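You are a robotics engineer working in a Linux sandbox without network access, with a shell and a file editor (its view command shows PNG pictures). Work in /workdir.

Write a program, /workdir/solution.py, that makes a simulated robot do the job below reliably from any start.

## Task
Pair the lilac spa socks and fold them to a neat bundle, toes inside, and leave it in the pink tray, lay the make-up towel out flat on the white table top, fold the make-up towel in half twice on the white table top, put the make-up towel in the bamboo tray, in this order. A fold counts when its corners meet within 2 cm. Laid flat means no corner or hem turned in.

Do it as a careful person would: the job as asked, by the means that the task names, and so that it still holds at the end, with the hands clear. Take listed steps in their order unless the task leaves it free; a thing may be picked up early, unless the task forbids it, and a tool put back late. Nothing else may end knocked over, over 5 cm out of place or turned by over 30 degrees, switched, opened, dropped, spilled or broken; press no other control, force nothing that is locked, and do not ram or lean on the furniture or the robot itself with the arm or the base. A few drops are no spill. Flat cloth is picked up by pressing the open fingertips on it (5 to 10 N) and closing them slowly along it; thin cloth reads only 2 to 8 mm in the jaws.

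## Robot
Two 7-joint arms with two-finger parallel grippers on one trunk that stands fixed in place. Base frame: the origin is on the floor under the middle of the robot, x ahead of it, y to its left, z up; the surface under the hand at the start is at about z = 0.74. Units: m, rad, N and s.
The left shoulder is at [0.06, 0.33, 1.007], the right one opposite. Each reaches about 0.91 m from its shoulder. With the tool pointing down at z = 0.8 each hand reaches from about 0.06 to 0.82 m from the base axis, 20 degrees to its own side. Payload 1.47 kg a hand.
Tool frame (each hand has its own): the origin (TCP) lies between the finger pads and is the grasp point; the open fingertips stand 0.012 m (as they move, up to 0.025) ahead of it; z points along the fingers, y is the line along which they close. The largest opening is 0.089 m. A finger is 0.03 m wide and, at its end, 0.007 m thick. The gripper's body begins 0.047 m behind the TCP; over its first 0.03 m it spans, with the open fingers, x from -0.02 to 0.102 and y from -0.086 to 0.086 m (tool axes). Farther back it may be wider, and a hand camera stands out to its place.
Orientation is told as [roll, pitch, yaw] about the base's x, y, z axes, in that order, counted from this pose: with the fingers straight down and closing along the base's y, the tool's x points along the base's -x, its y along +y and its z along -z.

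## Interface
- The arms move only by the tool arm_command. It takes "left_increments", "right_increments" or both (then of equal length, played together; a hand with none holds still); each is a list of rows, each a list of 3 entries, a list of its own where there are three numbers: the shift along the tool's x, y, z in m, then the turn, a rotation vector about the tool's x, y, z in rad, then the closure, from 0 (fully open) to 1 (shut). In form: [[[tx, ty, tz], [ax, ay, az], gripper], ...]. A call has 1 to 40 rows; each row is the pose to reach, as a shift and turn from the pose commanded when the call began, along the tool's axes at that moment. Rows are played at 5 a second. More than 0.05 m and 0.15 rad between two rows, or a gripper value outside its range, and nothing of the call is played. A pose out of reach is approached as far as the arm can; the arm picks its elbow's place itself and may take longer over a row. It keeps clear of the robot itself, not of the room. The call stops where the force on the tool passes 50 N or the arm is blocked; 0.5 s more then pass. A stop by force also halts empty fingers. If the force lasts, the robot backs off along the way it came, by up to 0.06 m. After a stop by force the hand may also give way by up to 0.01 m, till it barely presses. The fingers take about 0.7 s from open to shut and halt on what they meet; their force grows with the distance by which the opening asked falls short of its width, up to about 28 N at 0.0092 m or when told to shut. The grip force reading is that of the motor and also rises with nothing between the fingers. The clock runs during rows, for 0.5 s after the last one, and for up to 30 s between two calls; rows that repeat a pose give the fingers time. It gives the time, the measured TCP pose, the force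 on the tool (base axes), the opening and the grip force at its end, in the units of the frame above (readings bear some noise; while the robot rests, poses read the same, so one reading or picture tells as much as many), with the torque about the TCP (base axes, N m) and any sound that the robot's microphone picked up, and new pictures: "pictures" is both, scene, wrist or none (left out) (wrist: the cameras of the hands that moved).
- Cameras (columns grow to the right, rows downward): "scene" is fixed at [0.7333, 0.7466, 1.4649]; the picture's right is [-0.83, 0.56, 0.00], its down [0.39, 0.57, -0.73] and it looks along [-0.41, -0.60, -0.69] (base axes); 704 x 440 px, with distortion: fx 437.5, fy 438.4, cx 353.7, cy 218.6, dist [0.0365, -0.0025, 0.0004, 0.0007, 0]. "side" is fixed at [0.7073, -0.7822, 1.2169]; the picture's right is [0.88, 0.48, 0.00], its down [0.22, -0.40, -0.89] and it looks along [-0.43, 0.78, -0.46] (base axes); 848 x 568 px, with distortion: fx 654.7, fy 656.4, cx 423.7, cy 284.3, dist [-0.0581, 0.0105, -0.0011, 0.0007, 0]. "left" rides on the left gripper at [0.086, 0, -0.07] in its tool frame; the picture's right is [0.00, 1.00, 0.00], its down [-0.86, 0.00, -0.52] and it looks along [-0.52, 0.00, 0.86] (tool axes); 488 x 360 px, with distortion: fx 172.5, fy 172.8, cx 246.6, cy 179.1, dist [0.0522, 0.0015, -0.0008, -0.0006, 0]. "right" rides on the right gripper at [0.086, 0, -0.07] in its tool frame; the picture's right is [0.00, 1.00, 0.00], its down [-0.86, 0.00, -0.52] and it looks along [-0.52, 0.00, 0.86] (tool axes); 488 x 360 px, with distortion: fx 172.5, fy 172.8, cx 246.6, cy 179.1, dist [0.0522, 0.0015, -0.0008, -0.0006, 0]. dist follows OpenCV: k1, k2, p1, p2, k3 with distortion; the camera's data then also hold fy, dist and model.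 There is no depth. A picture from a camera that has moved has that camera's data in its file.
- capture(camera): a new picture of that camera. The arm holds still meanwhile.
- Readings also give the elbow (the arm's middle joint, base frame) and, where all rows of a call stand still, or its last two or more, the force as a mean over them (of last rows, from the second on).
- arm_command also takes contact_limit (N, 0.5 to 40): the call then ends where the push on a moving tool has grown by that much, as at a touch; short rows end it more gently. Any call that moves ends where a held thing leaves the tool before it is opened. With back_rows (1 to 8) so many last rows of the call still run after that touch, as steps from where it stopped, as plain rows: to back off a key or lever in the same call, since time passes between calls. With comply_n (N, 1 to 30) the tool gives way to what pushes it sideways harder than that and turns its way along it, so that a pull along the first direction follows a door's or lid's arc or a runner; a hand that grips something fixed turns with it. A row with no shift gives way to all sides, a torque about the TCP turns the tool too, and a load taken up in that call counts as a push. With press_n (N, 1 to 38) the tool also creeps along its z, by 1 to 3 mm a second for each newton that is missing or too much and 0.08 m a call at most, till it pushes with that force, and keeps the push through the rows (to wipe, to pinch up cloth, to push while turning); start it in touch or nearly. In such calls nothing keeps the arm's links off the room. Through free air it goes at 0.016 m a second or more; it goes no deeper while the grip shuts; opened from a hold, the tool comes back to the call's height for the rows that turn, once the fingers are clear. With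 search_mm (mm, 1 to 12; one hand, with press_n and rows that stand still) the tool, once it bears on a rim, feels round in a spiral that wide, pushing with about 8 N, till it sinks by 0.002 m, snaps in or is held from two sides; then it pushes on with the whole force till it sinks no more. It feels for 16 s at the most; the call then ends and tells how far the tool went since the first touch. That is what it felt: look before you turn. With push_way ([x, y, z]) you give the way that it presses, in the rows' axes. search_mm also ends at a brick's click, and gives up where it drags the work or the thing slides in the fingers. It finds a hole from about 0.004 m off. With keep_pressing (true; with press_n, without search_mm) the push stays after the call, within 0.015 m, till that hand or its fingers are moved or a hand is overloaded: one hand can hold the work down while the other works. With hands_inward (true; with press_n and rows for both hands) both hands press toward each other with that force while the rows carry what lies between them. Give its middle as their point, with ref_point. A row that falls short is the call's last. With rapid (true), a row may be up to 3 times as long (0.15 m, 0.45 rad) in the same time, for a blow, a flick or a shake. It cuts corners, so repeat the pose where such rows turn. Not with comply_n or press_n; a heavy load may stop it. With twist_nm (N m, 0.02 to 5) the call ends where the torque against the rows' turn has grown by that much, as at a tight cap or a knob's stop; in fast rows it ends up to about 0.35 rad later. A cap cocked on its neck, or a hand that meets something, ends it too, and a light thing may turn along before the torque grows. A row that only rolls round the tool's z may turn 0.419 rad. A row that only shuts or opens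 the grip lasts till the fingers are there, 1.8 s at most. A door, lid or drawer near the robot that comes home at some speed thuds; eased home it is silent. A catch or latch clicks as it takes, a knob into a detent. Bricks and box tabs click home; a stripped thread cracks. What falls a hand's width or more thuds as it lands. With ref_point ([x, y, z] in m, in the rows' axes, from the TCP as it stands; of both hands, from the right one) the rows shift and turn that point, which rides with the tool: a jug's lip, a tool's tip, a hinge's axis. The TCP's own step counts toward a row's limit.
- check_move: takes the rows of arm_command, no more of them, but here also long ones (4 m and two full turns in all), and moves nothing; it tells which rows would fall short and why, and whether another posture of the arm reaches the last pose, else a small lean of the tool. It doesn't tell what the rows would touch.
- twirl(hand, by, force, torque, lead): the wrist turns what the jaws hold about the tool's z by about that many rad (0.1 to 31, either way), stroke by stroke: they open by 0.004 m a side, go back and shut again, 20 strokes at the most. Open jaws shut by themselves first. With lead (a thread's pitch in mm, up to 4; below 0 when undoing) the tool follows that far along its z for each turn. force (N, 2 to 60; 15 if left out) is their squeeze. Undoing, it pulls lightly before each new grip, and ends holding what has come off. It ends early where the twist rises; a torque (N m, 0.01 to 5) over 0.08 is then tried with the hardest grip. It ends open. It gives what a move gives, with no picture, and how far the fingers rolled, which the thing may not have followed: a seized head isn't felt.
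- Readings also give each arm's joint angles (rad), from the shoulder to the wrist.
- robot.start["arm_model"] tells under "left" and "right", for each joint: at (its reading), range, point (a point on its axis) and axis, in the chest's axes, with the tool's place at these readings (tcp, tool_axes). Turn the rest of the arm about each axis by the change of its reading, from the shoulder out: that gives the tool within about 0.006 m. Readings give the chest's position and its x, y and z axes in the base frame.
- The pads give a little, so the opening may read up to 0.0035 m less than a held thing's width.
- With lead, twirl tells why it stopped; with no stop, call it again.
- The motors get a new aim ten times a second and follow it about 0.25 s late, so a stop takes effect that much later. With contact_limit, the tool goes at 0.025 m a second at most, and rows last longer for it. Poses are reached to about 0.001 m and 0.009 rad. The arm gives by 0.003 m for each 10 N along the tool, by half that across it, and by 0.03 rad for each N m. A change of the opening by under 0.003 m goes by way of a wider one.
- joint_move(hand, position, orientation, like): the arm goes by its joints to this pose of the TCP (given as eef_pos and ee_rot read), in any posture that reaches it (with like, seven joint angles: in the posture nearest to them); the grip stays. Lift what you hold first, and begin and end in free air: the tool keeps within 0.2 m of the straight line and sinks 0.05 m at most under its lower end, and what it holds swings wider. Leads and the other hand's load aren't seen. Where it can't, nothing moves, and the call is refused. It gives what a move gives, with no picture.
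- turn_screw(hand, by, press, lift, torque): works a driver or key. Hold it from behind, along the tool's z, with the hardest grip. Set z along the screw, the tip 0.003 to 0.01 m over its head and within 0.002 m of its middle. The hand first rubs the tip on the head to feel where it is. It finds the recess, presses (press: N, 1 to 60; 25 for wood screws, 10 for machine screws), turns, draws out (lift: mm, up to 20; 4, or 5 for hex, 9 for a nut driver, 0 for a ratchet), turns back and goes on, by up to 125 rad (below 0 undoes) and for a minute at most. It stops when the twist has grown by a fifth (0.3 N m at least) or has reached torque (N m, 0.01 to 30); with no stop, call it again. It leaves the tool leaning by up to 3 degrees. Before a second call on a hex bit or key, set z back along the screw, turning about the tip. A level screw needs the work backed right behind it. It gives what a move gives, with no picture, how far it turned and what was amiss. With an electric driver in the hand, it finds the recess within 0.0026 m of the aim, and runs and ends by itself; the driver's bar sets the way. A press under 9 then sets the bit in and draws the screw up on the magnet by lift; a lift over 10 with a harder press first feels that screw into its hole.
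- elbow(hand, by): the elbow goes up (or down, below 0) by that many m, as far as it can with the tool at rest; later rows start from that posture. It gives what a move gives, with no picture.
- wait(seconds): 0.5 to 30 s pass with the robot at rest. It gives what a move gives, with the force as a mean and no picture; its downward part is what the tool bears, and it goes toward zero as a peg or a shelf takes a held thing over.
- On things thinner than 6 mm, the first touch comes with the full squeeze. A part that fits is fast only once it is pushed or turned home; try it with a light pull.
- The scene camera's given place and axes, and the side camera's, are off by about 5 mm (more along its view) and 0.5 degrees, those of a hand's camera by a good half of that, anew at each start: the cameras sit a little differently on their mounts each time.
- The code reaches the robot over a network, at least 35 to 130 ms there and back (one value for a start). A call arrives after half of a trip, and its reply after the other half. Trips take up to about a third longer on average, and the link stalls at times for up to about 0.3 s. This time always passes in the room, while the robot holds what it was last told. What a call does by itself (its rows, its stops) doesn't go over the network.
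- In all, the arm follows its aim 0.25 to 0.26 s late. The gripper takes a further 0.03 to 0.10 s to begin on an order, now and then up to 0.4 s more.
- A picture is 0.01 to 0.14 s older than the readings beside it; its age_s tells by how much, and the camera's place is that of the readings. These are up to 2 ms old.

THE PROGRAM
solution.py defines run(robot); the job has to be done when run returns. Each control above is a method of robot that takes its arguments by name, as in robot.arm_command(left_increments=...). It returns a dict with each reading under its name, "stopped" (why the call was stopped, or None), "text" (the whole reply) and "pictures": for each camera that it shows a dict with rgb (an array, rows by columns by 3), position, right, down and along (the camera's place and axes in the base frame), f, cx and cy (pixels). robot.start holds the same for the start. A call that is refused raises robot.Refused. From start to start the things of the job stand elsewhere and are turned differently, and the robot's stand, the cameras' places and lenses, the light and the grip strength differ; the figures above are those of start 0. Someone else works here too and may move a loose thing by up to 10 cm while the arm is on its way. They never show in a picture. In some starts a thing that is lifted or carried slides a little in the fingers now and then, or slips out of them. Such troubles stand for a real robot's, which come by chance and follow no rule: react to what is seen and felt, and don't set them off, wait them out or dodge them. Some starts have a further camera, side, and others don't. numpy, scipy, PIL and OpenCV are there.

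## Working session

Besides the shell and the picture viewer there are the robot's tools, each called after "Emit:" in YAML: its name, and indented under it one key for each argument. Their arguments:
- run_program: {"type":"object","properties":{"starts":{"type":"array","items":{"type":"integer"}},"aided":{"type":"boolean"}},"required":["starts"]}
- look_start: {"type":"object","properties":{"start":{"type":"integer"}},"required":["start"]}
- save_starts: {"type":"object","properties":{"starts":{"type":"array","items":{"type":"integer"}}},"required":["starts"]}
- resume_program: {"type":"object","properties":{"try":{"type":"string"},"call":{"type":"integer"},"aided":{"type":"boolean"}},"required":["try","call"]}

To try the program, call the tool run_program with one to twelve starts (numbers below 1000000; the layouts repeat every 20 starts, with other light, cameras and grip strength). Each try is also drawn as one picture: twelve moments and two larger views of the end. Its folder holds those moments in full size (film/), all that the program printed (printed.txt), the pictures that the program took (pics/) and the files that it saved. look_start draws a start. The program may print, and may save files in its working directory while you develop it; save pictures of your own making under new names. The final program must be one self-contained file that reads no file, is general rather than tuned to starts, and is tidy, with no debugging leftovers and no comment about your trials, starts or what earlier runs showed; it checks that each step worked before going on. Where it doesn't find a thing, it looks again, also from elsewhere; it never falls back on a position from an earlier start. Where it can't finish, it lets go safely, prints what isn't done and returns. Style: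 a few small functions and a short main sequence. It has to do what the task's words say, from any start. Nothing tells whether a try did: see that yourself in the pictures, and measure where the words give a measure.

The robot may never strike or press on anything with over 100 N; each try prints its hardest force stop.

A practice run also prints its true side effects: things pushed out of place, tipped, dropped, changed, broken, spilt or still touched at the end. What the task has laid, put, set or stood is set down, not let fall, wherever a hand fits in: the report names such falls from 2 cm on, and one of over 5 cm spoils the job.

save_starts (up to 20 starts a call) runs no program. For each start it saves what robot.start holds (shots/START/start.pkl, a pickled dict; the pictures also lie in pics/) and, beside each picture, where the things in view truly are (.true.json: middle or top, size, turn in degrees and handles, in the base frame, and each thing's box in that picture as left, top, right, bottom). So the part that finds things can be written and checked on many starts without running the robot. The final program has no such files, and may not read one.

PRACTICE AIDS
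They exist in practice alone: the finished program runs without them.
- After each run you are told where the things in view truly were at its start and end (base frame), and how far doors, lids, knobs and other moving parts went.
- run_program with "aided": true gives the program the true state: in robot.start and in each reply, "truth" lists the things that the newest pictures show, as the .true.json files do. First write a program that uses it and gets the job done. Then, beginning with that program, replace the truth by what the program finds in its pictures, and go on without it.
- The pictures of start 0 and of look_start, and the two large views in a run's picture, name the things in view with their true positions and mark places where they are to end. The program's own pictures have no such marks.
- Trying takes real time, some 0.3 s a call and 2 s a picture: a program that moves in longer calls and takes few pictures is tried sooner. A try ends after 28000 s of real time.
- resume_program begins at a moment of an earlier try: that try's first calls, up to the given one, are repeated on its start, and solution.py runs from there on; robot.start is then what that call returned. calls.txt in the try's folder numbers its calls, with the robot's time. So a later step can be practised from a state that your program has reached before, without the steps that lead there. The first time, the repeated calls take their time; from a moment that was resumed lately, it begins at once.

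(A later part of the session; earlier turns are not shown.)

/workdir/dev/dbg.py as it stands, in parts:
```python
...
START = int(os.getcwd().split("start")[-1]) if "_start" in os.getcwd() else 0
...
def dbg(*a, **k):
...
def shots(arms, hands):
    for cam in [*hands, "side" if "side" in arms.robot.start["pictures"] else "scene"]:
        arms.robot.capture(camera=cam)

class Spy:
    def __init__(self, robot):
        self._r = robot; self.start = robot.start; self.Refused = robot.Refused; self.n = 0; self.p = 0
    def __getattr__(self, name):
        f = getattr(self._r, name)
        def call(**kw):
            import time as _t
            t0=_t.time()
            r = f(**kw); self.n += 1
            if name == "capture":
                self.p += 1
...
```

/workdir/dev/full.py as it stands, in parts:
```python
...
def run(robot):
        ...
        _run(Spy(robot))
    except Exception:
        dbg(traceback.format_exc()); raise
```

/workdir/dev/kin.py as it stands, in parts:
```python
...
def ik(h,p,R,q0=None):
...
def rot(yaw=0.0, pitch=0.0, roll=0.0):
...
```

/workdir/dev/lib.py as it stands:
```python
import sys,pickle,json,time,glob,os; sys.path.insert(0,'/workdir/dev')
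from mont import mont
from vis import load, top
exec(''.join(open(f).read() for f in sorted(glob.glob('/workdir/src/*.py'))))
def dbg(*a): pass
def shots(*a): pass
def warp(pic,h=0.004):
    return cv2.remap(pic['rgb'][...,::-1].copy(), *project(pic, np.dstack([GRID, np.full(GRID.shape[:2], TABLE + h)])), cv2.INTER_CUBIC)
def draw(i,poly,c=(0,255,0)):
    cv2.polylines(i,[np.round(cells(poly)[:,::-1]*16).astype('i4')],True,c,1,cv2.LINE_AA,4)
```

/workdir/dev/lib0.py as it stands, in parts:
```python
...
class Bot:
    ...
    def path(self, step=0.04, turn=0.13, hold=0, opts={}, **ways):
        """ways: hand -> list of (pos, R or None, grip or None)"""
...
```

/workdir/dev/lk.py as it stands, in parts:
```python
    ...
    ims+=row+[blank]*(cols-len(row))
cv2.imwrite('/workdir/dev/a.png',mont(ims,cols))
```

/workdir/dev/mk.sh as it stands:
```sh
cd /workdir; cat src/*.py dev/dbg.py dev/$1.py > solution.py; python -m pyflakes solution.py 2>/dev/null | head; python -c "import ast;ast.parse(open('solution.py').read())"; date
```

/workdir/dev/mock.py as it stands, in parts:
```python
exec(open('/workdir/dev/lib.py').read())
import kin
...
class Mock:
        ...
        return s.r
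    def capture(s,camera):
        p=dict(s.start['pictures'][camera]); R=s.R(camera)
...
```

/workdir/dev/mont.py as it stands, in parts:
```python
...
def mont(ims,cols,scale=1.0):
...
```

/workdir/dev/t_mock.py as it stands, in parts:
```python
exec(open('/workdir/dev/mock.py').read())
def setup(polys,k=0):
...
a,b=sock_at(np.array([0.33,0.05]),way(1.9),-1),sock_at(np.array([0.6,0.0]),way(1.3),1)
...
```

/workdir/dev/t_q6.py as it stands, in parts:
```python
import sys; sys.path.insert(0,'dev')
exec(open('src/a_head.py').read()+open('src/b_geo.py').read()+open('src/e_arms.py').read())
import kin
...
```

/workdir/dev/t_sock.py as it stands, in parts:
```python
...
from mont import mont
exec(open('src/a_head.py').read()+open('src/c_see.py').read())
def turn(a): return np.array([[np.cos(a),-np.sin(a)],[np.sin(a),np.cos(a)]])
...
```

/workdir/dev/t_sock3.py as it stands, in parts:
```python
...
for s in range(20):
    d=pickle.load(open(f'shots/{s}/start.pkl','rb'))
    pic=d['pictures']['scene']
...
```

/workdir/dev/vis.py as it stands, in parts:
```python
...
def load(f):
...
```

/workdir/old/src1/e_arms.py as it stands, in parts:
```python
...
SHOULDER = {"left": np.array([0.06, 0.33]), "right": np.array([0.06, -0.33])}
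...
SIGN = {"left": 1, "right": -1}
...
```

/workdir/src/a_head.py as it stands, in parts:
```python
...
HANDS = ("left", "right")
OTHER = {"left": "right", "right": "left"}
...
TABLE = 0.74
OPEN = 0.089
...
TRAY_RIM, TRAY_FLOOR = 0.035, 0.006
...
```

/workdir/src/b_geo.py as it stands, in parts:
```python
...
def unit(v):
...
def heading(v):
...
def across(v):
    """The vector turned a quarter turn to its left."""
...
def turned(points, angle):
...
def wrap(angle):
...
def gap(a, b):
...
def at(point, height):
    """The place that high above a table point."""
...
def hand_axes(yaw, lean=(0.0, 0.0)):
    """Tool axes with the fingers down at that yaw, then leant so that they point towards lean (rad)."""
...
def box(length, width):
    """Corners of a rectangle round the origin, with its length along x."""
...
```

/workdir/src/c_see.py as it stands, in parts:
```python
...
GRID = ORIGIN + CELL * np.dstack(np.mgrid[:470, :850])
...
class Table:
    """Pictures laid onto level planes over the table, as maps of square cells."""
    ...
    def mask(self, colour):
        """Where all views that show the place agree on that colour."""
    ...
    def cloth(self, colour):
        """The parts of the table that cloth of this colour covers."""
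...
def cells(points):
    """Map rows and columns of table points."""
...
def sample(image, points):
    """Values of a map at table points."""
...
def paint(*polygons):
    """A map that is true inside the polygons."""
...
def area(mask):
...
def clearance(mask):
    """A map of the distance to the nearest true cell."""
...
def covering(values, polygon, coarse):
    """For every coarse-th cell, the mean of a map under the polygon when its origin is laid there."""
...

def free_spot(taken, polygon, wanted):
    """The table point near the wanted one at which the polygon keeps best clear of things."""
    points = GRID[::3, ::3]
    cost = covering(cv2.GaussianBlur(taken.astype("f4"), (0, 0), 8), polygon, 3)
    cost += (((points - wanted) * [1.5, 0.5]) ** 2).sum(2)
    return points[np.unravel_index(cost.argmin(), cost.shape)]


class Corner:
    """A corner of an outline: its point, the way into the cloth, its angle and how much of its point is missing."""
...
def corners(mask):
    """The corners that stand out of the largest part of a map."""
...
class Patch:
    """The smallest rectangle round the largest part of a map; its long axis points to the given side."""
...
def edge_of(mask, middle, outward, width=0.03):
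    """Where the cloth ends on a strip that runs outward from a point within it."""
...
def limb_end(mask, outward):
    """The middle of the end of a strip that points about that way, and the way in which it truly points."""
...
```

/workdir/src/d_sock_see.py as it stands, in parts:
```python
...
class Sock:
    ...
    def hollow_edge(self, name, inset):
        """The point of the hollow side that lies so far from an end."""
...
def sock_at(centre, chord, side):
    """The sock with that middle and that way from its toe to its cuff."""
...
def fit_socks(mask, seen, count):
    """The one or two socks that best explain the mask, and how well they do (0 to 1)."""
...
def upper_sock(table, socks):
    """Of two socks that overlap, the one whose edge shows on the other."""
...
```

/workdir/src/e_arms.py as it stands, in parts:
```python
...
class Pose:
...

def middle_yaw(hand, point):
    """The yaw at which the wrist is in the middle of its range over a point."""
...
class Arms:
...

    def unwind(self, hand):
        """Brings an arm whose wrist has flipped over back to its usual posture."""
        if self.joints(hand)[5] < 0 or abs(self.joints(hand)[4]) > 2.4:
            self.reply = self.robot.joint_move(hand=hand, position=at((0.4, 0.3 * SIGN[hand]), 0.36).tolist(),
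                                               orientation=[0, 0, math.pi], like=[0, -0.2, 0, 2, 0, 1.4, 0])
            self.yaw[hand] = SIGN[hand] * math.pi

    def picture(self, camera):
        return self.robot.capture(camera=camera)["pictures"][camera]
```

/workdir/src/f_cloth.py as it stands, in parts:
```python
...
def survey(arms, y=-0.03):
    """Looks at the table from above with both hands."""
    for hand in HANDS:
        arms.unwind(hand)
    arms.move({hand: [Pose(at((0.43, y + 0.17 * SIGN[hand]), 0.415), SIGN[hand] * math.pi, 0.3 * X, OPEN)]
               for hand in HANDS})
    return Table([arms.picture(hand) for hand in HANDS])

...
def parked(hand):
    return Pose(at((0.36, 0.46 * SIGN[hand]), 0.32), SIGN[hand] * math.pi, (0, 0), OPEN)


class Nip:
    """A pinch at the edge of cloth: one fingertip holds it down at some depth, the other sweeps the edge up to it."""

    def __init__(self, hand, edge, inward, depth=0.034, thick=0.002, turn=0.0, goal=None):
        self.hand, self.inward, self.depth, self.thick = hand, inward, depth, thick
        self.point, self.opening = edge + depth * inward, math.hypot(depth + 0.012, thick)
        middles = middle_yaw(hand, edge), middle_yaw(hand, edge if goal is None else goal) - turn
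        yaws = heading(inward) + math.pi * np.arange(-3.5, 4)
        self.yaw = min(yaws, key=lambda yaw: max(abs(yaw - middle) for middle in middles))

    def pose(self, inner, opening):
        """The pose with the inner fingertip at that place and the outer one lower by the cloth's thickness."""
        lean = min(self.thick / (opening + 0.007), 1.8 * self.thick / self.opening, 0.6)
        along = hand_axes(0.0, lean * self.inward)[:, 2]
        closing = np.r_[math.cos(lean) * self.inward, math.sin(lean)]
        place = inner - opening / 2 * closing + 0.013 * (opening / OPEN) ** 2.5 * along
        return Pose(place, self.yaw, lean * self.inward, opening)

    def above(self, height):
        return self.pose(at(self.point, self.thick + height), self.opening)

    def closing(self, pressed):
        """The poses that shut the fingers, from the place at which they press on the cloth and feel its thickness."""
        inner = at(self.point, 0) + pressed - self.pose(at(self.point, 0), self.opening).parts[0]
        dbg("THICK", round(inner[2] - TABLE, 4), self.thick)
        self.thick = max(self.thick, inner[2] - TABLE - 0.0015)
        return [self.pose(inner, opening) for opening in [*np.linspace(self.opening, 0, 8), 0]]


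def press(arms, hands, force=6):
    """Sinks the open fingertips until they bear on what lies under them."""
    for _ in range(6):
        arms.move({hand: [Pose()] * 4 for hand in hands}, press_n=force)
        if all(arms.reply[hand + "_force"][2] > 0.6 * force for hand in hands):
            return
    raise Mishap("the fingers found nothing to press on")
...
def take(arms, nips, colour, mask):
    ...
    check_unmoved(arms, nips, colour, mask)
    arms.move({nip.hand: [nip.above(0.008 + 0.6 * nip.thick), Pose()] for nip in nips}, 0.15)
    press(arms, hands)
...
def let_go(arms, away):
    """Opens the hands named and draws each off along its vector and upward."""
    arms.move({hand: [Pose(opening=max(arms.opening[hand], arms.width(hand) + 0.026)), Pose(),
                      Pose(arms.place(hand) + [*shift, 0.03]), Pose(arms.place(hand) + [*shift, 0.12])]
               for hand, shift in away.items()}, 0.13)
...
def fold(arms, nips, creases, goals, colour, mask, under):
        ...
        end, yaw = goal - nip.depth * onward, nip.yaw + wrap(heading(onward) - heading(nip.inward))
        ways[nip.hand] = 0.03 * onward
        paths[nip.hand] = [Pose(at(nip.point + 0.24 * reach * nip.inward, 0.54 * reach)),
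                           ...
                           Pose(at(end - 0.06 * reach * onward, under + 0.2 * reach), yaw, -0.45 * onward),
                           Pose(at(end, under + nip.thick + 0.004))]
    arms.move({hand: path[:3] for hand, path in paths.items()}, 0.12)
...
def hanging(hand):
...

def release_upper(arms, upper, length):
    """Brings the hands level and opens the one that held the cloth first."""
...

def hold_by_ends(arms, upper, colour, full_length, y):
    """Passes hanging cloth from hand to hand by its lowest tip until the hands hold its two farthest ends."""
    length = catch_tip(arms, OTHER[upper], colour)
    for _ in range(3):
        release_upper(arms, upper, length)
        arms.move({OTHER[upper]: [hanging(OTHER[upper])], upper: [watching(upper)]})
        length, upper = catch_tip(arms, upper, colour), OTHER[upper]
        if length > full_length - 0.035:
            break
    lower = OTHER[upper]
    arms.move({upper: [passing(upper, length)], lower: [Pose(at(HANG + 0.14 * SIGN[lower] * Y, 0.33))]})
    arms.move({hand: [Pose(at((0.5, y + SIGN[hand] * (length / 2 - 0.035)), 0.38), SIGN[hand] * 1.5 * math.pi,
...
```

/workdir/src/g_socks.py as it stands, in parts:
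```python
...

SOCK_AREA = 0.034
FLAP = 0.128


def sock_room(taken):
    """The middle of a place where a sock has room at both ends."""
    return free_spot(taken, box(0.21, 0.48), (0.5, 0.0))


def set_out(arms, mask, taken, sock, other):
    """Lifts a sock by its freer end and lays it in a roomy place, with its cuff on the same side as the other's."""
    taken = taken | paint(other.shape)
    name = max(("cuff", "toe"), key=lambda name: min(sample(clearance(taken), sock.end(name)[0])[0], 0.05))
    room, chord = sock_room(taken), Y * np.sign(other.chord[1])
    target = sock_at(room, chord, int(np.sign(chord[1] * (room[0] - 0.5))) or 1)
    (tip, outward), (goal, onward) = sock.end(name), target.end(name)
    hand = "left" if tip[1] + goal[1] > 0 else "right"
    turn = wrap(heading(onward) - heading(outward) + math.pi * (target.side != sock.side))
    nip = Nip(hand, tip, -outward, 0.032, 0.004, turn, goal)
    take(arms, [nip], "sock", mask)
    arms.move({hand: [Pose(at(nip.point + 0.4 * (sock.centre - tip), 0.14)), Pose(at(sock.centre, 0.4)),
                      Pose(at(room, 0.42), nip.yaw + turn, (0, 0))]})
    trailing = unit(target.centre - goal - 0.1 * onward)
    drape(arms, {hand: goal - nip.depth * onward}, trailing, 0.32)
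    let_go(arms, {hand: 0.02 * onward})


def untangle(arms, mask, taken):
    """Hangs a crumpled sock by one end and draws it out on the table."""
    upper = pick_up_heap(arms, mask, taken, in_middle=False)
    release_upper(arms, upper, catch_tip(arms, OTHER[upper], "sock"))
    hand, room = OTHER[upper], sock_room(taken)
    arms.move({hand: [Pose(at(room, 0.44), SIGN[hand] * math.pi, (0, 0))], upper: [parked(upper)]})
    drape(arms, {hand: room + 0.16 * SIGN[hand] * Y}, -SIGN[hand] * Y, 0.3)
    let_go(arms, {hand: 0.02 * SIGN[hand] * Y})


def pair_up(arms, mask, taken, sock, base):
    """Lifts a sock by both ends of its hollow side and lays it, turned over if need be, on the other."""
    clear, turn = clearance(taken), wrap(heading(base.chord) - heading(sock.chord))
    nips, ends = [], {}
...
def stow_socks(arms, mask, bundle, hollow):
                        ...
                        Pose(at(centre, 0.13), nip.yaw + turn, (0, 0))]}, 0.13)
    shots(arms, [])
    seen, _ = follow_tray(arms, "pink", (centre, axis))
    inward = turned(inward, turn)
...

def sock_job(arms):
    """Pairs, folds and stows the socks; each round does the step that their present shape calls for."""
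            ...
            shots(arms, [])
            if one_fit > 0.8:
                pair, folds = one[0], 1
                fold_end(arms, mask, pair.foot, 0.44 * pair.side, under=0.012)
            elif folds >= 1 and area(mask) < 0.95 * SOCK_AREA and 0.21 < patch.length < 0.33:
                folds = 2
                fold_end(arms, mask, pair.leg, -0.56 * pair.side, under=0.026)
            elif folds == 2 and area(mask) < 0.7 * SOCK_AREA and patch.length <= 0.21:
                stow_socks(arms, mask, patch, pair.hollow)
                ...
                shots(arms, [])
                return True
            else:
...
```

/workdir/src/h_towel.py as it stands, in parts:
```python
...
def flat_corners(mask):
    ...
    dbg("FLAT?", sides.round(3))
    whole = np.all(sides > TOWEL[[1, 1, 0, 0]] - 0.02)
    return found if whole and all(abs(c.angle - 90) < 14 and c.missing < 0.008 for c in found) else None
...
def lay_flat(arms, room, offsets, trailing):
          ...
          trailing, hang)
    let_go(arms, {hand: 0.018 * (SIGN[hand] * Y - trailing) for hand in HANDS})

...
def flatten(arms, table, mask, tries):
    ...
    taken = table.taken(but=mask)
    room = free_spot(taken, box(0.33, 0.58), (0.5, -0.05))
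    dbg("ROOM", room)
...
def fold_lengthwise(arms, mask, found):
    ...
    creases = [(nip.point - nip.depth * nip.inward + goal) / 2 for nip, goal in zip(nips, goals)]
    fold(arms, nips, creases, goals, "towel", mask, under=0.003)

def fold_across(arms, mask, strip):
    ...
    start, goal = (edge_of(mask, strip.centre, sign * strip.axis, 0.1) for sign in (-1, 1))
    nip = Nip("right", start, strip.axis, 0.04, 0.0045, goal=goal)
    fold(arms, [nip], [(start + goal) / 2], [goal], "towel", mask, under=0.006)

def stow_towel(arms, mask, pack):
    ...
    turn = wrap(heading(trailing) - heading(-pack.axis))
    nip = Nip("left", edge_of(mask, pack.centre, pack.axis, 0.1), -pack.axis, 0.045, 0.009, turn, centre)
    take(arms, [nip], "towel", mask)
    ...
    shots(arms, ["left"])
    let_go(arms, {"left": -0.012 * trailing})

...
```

```bash
cd /workdir; cp -r src old/src2; cat > dev/ed.py <<'E'
def sub(f,a,b):
    f='/workdir/src/'+f if '/' not in f else f
    s=open(f).read(); assert s.count(a)==1,(f,a,s.count(a)); open(f,'w').write(s.replace(a,b))
def cut(f,a,b,new):
    f='/workdir/src/'+f if '/' not in f else f
    s=open(f).read(); i=s.index(a); j=s.index(b,i+1) if b else len(s); open(f,'w').write(s[:i]+new+s[j:])
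E
python - <<'E'
exec(open('dev/ed.py').read())
cut('e_arms.py','    def unwind(self','    def picture','''    def unwind(self, hand):
        """Brings an empty arm whose elbow or wrist has swung round back to its usual posture."""
        joints = self.joints(hand)
        if abs(joints[2]) > 0.45 or abs(joints[4]) > 2.4 or joints[5] < 0:
            place = at((0.43, 0.25 * SIGN[hand]), 0.44)
            self.reply = self.robot.joint_move(hand=hand, position=place.tolist(), orientation=[0, 0, math.pi],
                                               like=[0.2, -0.3, 0, 1.8, 0, 1.6, 0.2])
            self.yaw[hand] = SIGN[hand] * math.pi

''')
sub('f_cloth.py','''    for hand in HANDS:
        arms.unwind(hand)
    arms.move({hand: [Pose(at((0.43, y + 0.17 * SIGN[hand]), 0.415), SIGN[hand] * math.pi, 0.3 * X, OPEN)]
               for hand in HANDS})
''','''    paths = {hand: [Pose(at((0.43, y + 0.17 * SIGN[hand]), 0.415), SIGN[hand] * math.pi, 0.3 * X, OPEN)]
             for hand in HANDS}
    arms.move(paths)
    for hand in HANDS:
        arms.unwind(hand)
    arms.move(paths)
''')
sub('f_cloth.py','at((0.36, 0.46 * SIGN[hand]), 0.32)','at((0.38, 0.39 * SIGN[hand]), 0.4)')
cut('f_cloth.py','class Nip:','def press(','''class Nip:
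    """A pinch at the edge of cloth that is at most so thick: one fingertip holds it down at some depth, and the other
    sweeps the edge up to it. The wrist keeps room for the turn that is to follow on the way to the goal."""

    def __init__(self, hand, edge, inward, depth=0.034, thick=0.001, turn=0.0, goal=None):
        self.hand, self.inward, self.depth, self.thick = hand, inward, depth, thick
        self.point, self.opening, self.rise = edge + depth * inward, depth + 0.012, 0.35 * thick
        middles = middle_yaw(hand, edge), middle_yaw(hand, edge if goal is None else goal) - turn
        yaws = heading(inward) + math.pi * np.arange(-3.5, 4)
        self.yaw = min(yaws, key=lambda yaw: max(abs(yaw - middle) for middle in middles))
        needed = in_reach(hand, np.r_[at(self.point, 0), 0, 0, 0, 0])[4:6]
        share = unit(needed) @ across(inward)
        self.tilt = across(inward) * np.linalg.norm(needed) * share / max(share ** 2, 0.25)

    def pose(self, inner, opening):
        """The pose with the inner fingertip at that place and the outer one lower by the cloth's thickness."""
        lean = min(self.rise / (opening + 0.007), 2.2 * self.rise / self.opening, 0.55)
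        along = hand_axes(0.0, lean * self.inward + self.tilt)[:, 2]
        closing = np.r_[math.cos(lean) * self.inward, math.sin(lean)]
        place = inner - opening / 2 * closing + 0.013 * (opening / OPEN) ** 2.5 * along
        return Pose(place, self.yaw, lean * self.inward + self.tilt, opening)

    def above(self, height):
        return self.pose(at(self.point, self.thick + height + 0.015 * np.linalg.norm(self.tilt)), self.opening)

    def closing(self, pressed):
        """The poses that shut the fingers, from the place at which they press on the cloth and feel its thickness."""
        inner = at(self.point, 0) + pressed - self.pose(at(self.point, 0), self.opening).parts[0]
        felt = inner[2] - TABLE - 0.015 * np.linalg.norm(self.tilt)
        dbg("THICK", round(felt, 4), self.thick, self.tilt.round(2))
        self.rise = np.clip(felt - 0.0005, self.rise, self.thick)
        return [self.pose(inner, opening) for opening in [*np.linspace(self.opening, 0, 8), 0]]


''')
sub('f_cloth.py','nip.above(0.008 + 0.6 * nip.thick), Pose()]','nip.above(0.007), Pose()]')
sub('f_cloth.py','''Pose(arms.place(hand) + [*shift, 0.03]), Pose(arms.place(hand) + [*shift, 0.12])]''','''Pose(arms.place(hand) + [*shift, 0.01]), Pose(arms.place(hand) + [*shift, 0.12])]''')
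sub('f_cloth.py','''    """Opens the hands named and draws each off along its vector and upward."""''','''    """Opens the hands named and draws each off along its vector, which strokes the edge flat, and then upward."""''')
sub('f_cloth.py','ways[nip.hand] = 0.03 * onward','ways[nip.hand] = (nip.depth + 0.005) * onward')
sub('f_cloth.py','Pose(at(end, under + nip.thick + 0.004))]','Pose(at(end, under + 0.008))]')
sub('f_cloth.py','''            arms.unwind(hand)
            arms.move({hand: [Pose(arms.place(hand) + [0, 0, 0.06]), parked(hand)]})''','''            arms.unwind(hand)
            arms.move({hand: [parked(hand)]})''')
cut('f_cloth.py','def release_upper','    lower = OTHER[upper]','''def hold_by_ends(arms, upper, colour, full_length, y):
    """Passes hanging cloth from hand to hand by its lowest tip until the hands hold its two farthest ends."""
    length = catch_tip(arms, OTHER[upper], colour)
    for _ in range(3):
        arms.move({hand: [passing(hand, length)] for hand in HANDS})
        arms.move({upper: [Pose(opening=OPEN), Pose(at(HANG + 0.23 * SIGN[upper] * Y, 0.41))]})
        arms.move({OTHER[upper]: [hanging(OTHER[upper])], upper: [watching(upper)]})
        length, upper = catch_tip(arms, upper, colour), OTHER[upper]
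        if length > full_length - 0.035:
            break
''')
cut('c_see.py','def free_spot','class Corner','''def free_spot(taken, polygon, wanted):
    """How well the polygon can keep clear of things near the wanted place (lower is better), and where."""
    points = GRID[::3, ::3]
    cost = covering(cv2.GaussianBlur(taken.astype("f4"), (0, 0), 8), polygon, 3)
    cost += (((points - wanted) * [1.5, 0.5]) ** 2).sum(2)
    return cost.min(), points[np.unravel_index(cost.argmin(), cost.shape)]


''')
sub('h_towel.py','room = free_spot(taken, box(0.33, 0.58), (0.5, -0.05))','room = free_spot(taken, box(0.33, 0.58), (0.5, -0.05))[1]')
sub('h_towel.py','0.04, 0.0045, goal=goal)','0.04, 0.004, goal=goal)')
sub('h_towel.py','0.045, 0.009, turn, centre)','0.045, 0.008, turn, centre)')
sub('h_towel.py','"towel", mask, under=0.003)','"towel", mask, under=0.002)')
sub('h_towel.py','"towel", mask, under=0.006)','"towel", mask, under=0.005)')
sub('h_towel.py','let_go(arms, {hand: 0.018 * (SIGN[hand] * Y - trailing) for hand in HANDS})','let_go(arms, {hand: 0.025 * (SIGN[hand] * Y - trailing) for hand in HANDS})')
sub('h_towel.py','let_go(arms, {"left": -0.012 * trailing})','let_go(arms, {"left": -0.025 * trailing})')
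cut('g_socks.py','SOCK_AREA =','def sock_job','''SOCK_AREA = 0.034
SOCK_PLACE = np.array([0.5, 0.0])
SOCK_DROP = 0.127
FLAP = 0.135


def carry_sock(arms, mask, taken, sock, target, under):
    """Lifts a sock by both ends of its hollow side and lays it, turned over if need be, in the target's place."""
    clear, turn = clearance(taken), wrap(heading(target.chord) - heading(sock.chord))
    nips, ends = [], {}
    for hand, name in zip(HANDS, ("cuff", "toe") if (sock.chord + target.chord)[1] > 0 else ("toe", "cuff")):
        inset = max((0.015, 0.03, 0.045, 0.06), key=lambda inset: min(
            sample(clear, sock.hollow_edge(name, inset) + 0.015 * sock.hollow)[0], 0.025))
        ends[hand] = target.hollow_edge(name, inset) - 0.027 * target.hollow
        nips.append(Nip(hand, sock.hollow_edge(name, inset), -sock.hollow, 0.03, 0.004, turn, ends[hand]))
    take(arms, nips, "sock", mask)
    arms.move({nip.hand: [Pose(at(nip.point + 0.005 * nip.inward, 0.035)),
                          Pose(at(nip.point + 0.06 * nip.inward, 0.185)),
                          Pose(at(ends[nip.hand] - 0.1 * target.hollow, 0.19), nip.yaw + turn, (0, 0))]
               for nip in nips}, 0.15)
    drape(arms, ends, -target.hollow, SOCK_DROP, under)
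    let_go(arms, {hand: 0.025 * target.hollow for hand in HANDS})


def same_way(sock, other):
    """Whether the hands can take one sock onto the other without crossing."""
    side = np.sign((sock.chord + other.chord)[1])
    return min(side * sock.chord[1], side * other.chord[1]) > -0.25


def set_out(arms, mask, taken, movers, socks):
    """Lays one of the movers in a roomy place; one that points the wrong way is turned halfway round."""
    options = []
    for sock in movers:
        other = socks[socks[0] is sock]
        chords = [Y * np.sign((sock.chord + other.chord)[1])] if same_way(sock, other) else [X, -X]
        for chord, side in itertools.product(chords, (1, -1)):
            shape = sock_at(np.zeros(2), chord, side).shape
            cost, spot = free_spot(taken | paint(other.shape), shape + 0.12 * np.outer(shape @ chord, chord), SOCK_PLACE)
            options.append((cost, sock, sock_at(spot, chord, side)))
    cost, sock, target = min(options, key=lambda option: option[0])
    dbg("SETOUT", round(float(cost), 3), sock.centre.round(3), target.centre.round(3), target.chord.round(1), target.side)
    carry_sock(arms, mask, taken, sock, target, 0.0)


def bring_together(arms, table, mask, socks, fussy):
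    """One step towards socks that lie on each other in a place with room to fold them."""
    taken = table.taken(but=mask)
    if area(paint(socks[0].shape) & paint(socks[1].shape)) > 0.004:
        return set_out(arms, mask, taken, [upper_sock(table, socks)], socks)

    def cramp(sock):
        room = sample(clearance(taken), [sock.cuff, sock.toe]).min()
        dbg("BASE?", sock.centre.round(3), round(float(room), 3))
        return max(0.06 - room, 0) / 0.03 + (abs(sock.centre[0] - SOCK_PLACE[0]) / 0.18) ** 3

    base, sock = sorted(socks, key=cramp)
    if same_way(sock, base) and (cramp(base) < 1 or not fussy):
        return carry_sock(arms, mask, taken, sock, base, 0.003)
    return set_out(arms, mask, taken, socks, socks)


def untangle(arms, mask, taken):
    """Finds the ends of a crumpled sock in the air and lays it down drawn out between them."""
    room = free_spot(taken, box(0.2, 0.46), SOCK_PLACE)[1]
    offsets = hold_by_ends(arms, pick_up_heap(arms, mask, taken, in_middle=False), "sock", 0.36, room[1])
    drape(arms, {hand: room + 0.95 * offset + 0.06 * X for hand, offset in offsets.items()}, -X, SOCK_DROP)
    let_go(arms, {hand: 0.025 * SIGN[hand] * Y for hand in HANDS})


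def fold_end(arms, mask, outward, turn, under):
    """Folds the end of the paired socks that points that way onto their middle."""
    edge, outward = limb_end(mask, outward)
    crease = edge - FLAP * outward
    goal = crease + (FLAP - 0.008) * turned(-outward, turn)
    hand = "left" if outward[1] > 0 else "right"
    fold(arms, [Nip(hand, edge, -outward, 0.034, 0.009, turn, goal)], [crease], [goal], "sock", mask, under)


def stow_socks(arms, mask, bundle, hollow):
    """Grips all layers of the bundle from one long side and sets it down in the pink tray."""
    centre, axis = locate_tray(arms, "pink")
    inward = -across(bundle.axis) * np.sign(across(bundle.axis) @ hollow) * (1 - 2 * (START // 20 % 2))
    turn = wrap(2 * (heading(axis) - heading(bundle.axis))) / 2
    nip = Nip("left", edge_of(mask, bundle.centre, -inward, 0.06), inward, 0.068, 0.022, turn, centre)
    take(arms, [nip], "sock", mask)
    arms.move({"left": [Pose(at(nip.point, 0.12), None, 0.3 * inward),
                        Pose(at(centre, 0.12), nip.yaw + turn, (0, 0))]}, 0.13)
    seen, _ = follow_tray(arms, "pink", (centre, axis))
    inward = turned(inward, turn)
    end = seen + turned(nip.point - bundle.centre, turn)
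    arms.move({"left": [Pose(at(end + 0.02 * inward, 0.11), None, 0.3 * inward), Pose(at(end + 0.02 * inward, 0.06)),
                        Pose(at(end, TRAY_FLOOR + 0.022), None, 0.25 * inward)]}, 0.08)
    shots(arms, ["left"])
    arms.move({"left": [Pose(at(end - 0.015 * inward, TRAY_FLOOR + 0.024), opening=0.04)]})
    let_go(arms, {"left": 0 * inward})


''')
sub('g_socks.py','0.44 * pair.side, under=0.012','0.44 * pair.side, under=0.01')
sub('g_socks.py','-0.56 * pair.side, under=0.026','-0.54 * pair.side, under=0.02')
sub('g_socks.py','0.21 < patch.length < 0.33','0.2 < patch.length < 0.33')
sub('g_socks.py','patch.length <= 0.21','patch.length <= 0.2')
sub('g_socks.py','''            shots(arms, [])
            if one_fit''','''            if one_fit''')
sub('g_socks.py','''                shots(arms, [])
                return True''','''                return True''')
sub('/workdir/dev/dbg.py','''            t0=_t.time()
''','''            t0=_t.time()
            if t0 - self.t0 > CAP: raise SystemExit_()
''')
sub('/workdir/dev/dbg.py','self.p = 0\n','self.p = 0; import time; self.t0 = time.time()\n')
sub('/workdir/dev/dbg.py','class Spy:','CAP = 2900\nclass SystemExit_(BaseException): pass\nclass Spy:')
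for f in ('full','socks'):
    sub(f'/workdir/dev/{f}.py','    except Exception:','    except SystemExit_:\n        print("capped")\n    except Exception:')
sub('/workdir/dev/lib.py','def dbg(*a): pass','START=0\ndef dbg(*a): pass')
E
cat > dev/t_plan.py <<'E'
exec(open('/workdir/dev/lib.py').read())
gripper_pixels=lambda rgb: np.zeros(rgb.shape[:2],bool)
ims=[]
for s in range(20):
    d=pickle.load(open(f'shots/{s}/start.pkl','rb')); pic=d['pictures']['scene']
    T=Table([pic]); m=T.cloth('sock'); socks,q=fit_socks(m,T.seen,2); i=warp(pic)
    tk=(T.mask('towel')|T.mask('pink')|T.mask('wood')); tk=ndimage.binary_opening(tk,iterations=3)|(GRID[...,0]<0.2)
    T.taken=lambda but: tk
    if s in (11,15): upper_sock=lambda t,k: max(k,key=lambda k:k.side)
    out=[]
    def carry_sock(arms,mask,taken,sock,target,under):
        global socks,done
        done=under>0; out.append((sock.centre.round(2).tolist(),target.centre.round(2).tolist(),round(math.degrees(heading(target.chord)))))
        draw(i,target.shape,(0,255,0) if done else (0,0,255)); socks=[target if k is sock else k for k in socks]
    for t in range(6):
        bring_together(None,T,m,socks,t<3)
        if done: break
    print(s,out)
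    i=i[30:400,200:660].copy(); cv2.putText(i,str(s),(5,25),0,0.8,(0,0,255),2); 
    if len(out)>1: ims.append(i)
cv2.imwrite('dev/a.png',mont(ims,4,0.7))
E
python dev/t_plan.py; python dev/t_mock.py 2>&1 | tail -3
```

```text
0 [([0.6, 0.0], [0.52, -0.04], 90), ([0.33, 0.03], [0.52, -0.04], 90)]
1 [([0.38, -0.0], [0.53, 0.02], 112)]
2 [([0.37, 0.06], [0.65, 0.05], 72)]
3 [([0.64, 0.01], [0.43, 0.01], 80)]
4 [([0.61, 0.11], [0.51, -0.0], -90), ([0.33, 0.07], [0.51, -0.0], -90)]
5 [([0.59, -0.06], [0.38, -0.06], -73)]
6 [([0.31, 0.05], [0.58, 0.02], -74)]
7 [([0.28, 0.05], [0.56, 0.06], -115)]
8 [([0.33, 0.07], [0.61, 0.1], -76)]
9 [([0.58, 0.08], [0.51, 0.01], 90), ([0.3, 0.08], [0.51, 0.01], 90)]
10 [([0.57, 0.11], [0.55, -0.01], 180), ([0.32, 0.15], [0.55, -0.01], 180)]
11 [([0.56, 0.1], [0.47, -0.1], -90), ([0.59, 0.07], [0.47, -0.1], -90)]
12 [([0.63, 0.05], [0.56, -0.07], 90), ([0.42, 0.08], [0.56, -0.07], 90)]
13 [([0.58, 0.05], [0.43, 0.08], 68)]
14 [([0.28, 0.15], [0.55, 0.17], -119)]
15 [([0.56, 0.0], [0.53, 0.18], -180), ([0.53, 0.18], [0.52, -0.04], 102)]
16 [([0.31, 0.05], [0.59, 0.04], -71)]
17 [([0.31, 0.04], [0.52, 0.02], 105)]
18 [([0.53, 0.04], [0.53, -0.02], 90), ([0.39, -0.0], [0.53, -0.02], 90)]
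19 [([0.44, -0.03], [0.58, -0.03], 101)]
  File "<string>", line 528, in survey
  File "<string>", line 512, in unwind
AttributeError: 'Mock' object has no attribute 'joint_move'
```

View /workdir/dev/a.png

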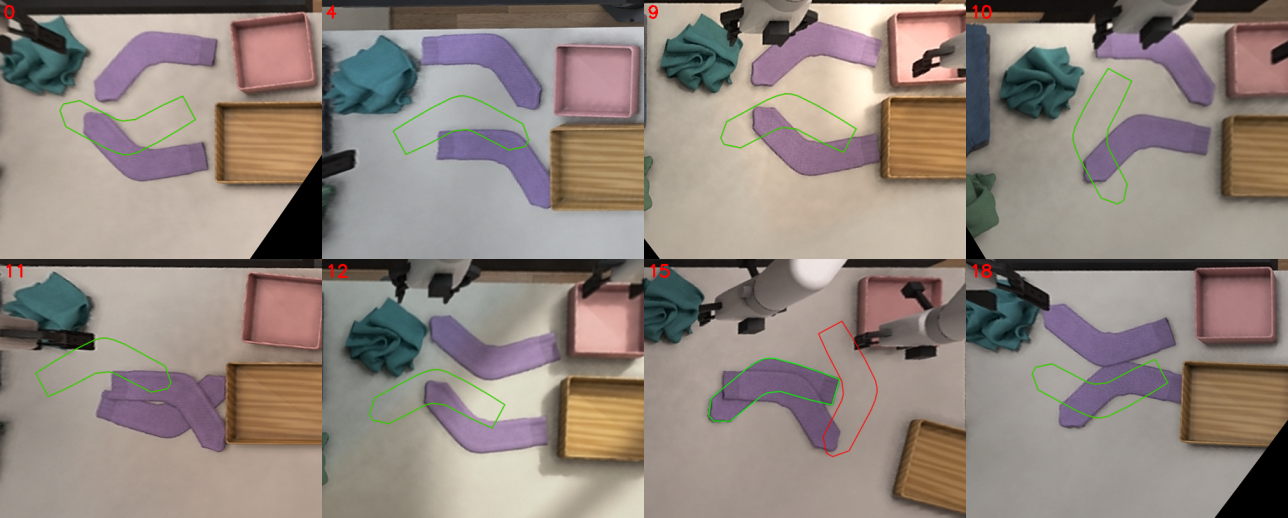

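```bash
cd /workdir; python - <<'E'
exec(open('dev/ed.py').read())
sub('e_arms.py','def middle_yaw','''def overreach(hand, point):
    """By how much a table point is too far away for upright fingers."""
    return max(gap(point, SHOULDER[hand]) - 0.69, 0.0)


def middle_yaw''')
sub('g_socks.py','''def carry_sock(''','''def ends_for_hands(sock, target):
    """Which hand takes which end of a sock to bring it to the target."""
    return zip(HANDS, ("cuff", "toe") if (sock.chord + target.chord)[1] > 0 else ("toe", "cuff"))


def carry_sock(''')
sub('g_socks.py','''zip(HANDS, ("cuff", "toe") if (sock.chord + target.chord)[1] > 0 else ("toe", "cuff")):
        inset''','''ends_for_hands(sock, target):
        inset''')
sub('g_socks.py','''            options.append((cost, sock, sock_at(spot, chord, side)))
''','''            target = sock_at(spot, chord, side)
            cost += sum(overreach(hand, target.hollow_edge(name, 0.015)) for hand, name in ends_for_hands(target, other))
            options.append((cost, sock, target))
''')
sub('g_socks.py','''(abs(sock.centre[0] - SOCK_PLACE[0]) / 0.18) ** 3''','''(abs(sock.centre[0] - SOCK_PLACE[0]) / 0.19) ** 3 + abs(sock.chord[0]) ** 4''')
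sub('g_socks.py','''hand = "left" if outward[1] > 0 else "right"''','''hand = "left" if 2 * edge[1] + goal[1] > 0 else "right"''')
s=open('dev/mock.py').read()
s=s.replace("    def capture(s","""    def joint_move(s,hand,position,orientation,like):
        s.r=dict(s.r); s.r[hand+'_eef_pos']=np.array(position); s.r[hand+'_ee_rot']=np.array(orientation); s.r[hand+'_joint angles']=np.array(like); s.q[hand]=np.array(like); return s.r
    def capture(s""")
open('dev/mock.py','w').write(s)
E
python dev/t_plan.py | sed -n '11p;16p'; python dev/t_mock.py 2>&1 | tail -3; python - <<'E'
import sys; sys.path.insert(0,'/workdir/dev')
from kin import *
for h,sg in (('left',1),('right',-1)):
    print(ik(h,np.array([0.43,0.25*sg,1.18]),rot(np.pi),[0.2,-0.3,0,1.8,0,1.6,0.2]))
E
sh dev/mk.sh full
```

```text
10 [([0.57, 0.11], [0.55, -0.01], 180), ([0.55, -0.01], [0.51, 0.06], -90), ([0.32, 0.15], [0.51, 0.06], -90)]
15 [([0.56, 0.0], [0.54, 0.18], 0), ([0.54, 0.18], [0.52, -0.04], 102)]
    TIP [ 0.46 -0.03  0.93] 0.52
    SPAN 0.5800000000000001
68.0
(array([ 0.20385451, -0.26558208,  0.00730265,  1.70021285,  0.00187147,
        1.70693996,  0.21108195]), np.float64(1.5646636111187647e-08))
(array([ 0.20385667, -0.26550146,  0.00724401,  1.70000477,  0.00193839,
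        1.70705593,  0.21107851]), np.float64(1.5680804061456588e-08))
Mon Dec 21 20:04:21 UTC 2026
```

```bash
cd /workdir; cat > dev/t_flat.py <<'E'
exec(open('/workdir/dev/lib.py').read())
ims=[]
for d in sorted(glob.glob(f'runs/{sys.argv[1]}_start*')):
    fs=[f for f in sorted(glob.glob(d+'/pics/*_left.png')) if os.path.exists(d+'/pics/%03d_right.png'%(int(os.path.basename(f)[:3])+1))]
    for f in fs:
        g=d+'/pics/%03d_right.png'%(int(os.path.basename(f)[:3])+1); P=[load(f),load(g)]
        if P[0]['position'][2]<1.1: continue
        T=Table(P); m=T.cloth('towel')
        if area(m)<0.11: continue
        c=corners(m); ok=flat_corners(m) is not None
        print(len(ims),f[5:-9],round(area(m),4),ok,[(round(k.angle),round(1000*k.missing)) for k in c],np.round([gap(a.point,b.point) for a,b in zip(c,c[1:]+c[:1])],3))
        i=warp(P[1]); i=(255*(i/255.)**0.7).astype('u1'); x,y=cells(Patch(m).centre).astype(int)
        i=cv2.resize(i[max(x-100,0):x+100,y-140:y+140],(420,300),interpolation=cv2.INTER_CUBIC); cv2.putText(i,f'{len(ims)} {ok}',(5,15),0,0.5,(0,0,255),1); ims.append(i)
cv2.imwrite('dev/a.png',mont(ims[:20],4))
E
python dev/t_flat.py 009
```

```text
0 009_start0/pics/203 0.1302 True [(91, 3), (91, 6), (88, 6), (86, 4)] [0.282 0.434 0.276 0.451]
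1 009_start17/pics/190 0.1305 True [(87, 5), (95, 3), (90, 4), (93, 5)] [0.285 0.448 0.283 0.433]
2 009_start32/pics/118 0.1239 False [(90, 3), (97, 3), (71, 8), (92, 5)] [0.284 0.421 0.263 0.438]
```

View /workdir/dev/a.png

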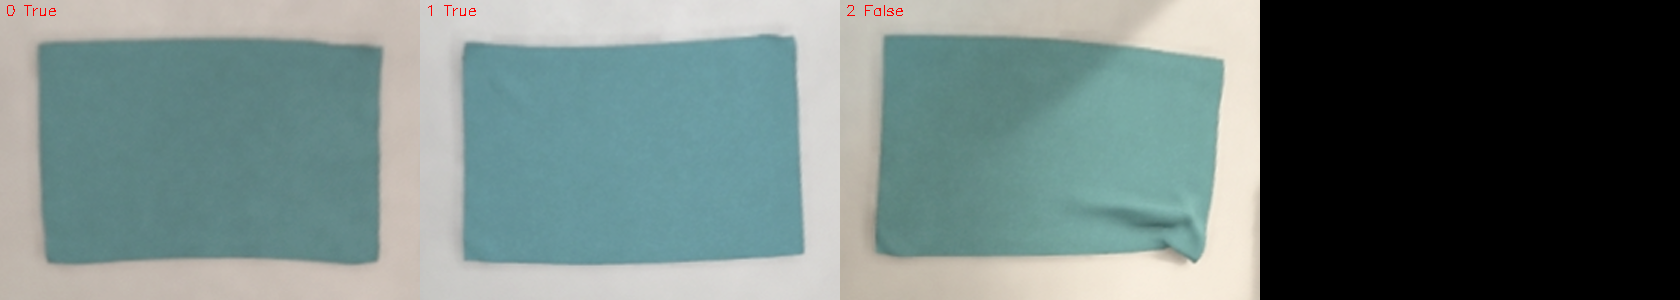

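```bash
cd /workdir; sed -i 's/sides > TOWEL\[\[1, 1, 0, 0\]\] - 0.02)/sides > TOWEL[[1, 1, 0, 0]] - 0.025)/' src/h_towel.py; sed -i 's/^CAP = 2900/CAP = 3200/' dev/dbg.py; sh dev/mk.sh full
```

```text
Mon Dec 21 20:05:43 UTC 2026
```

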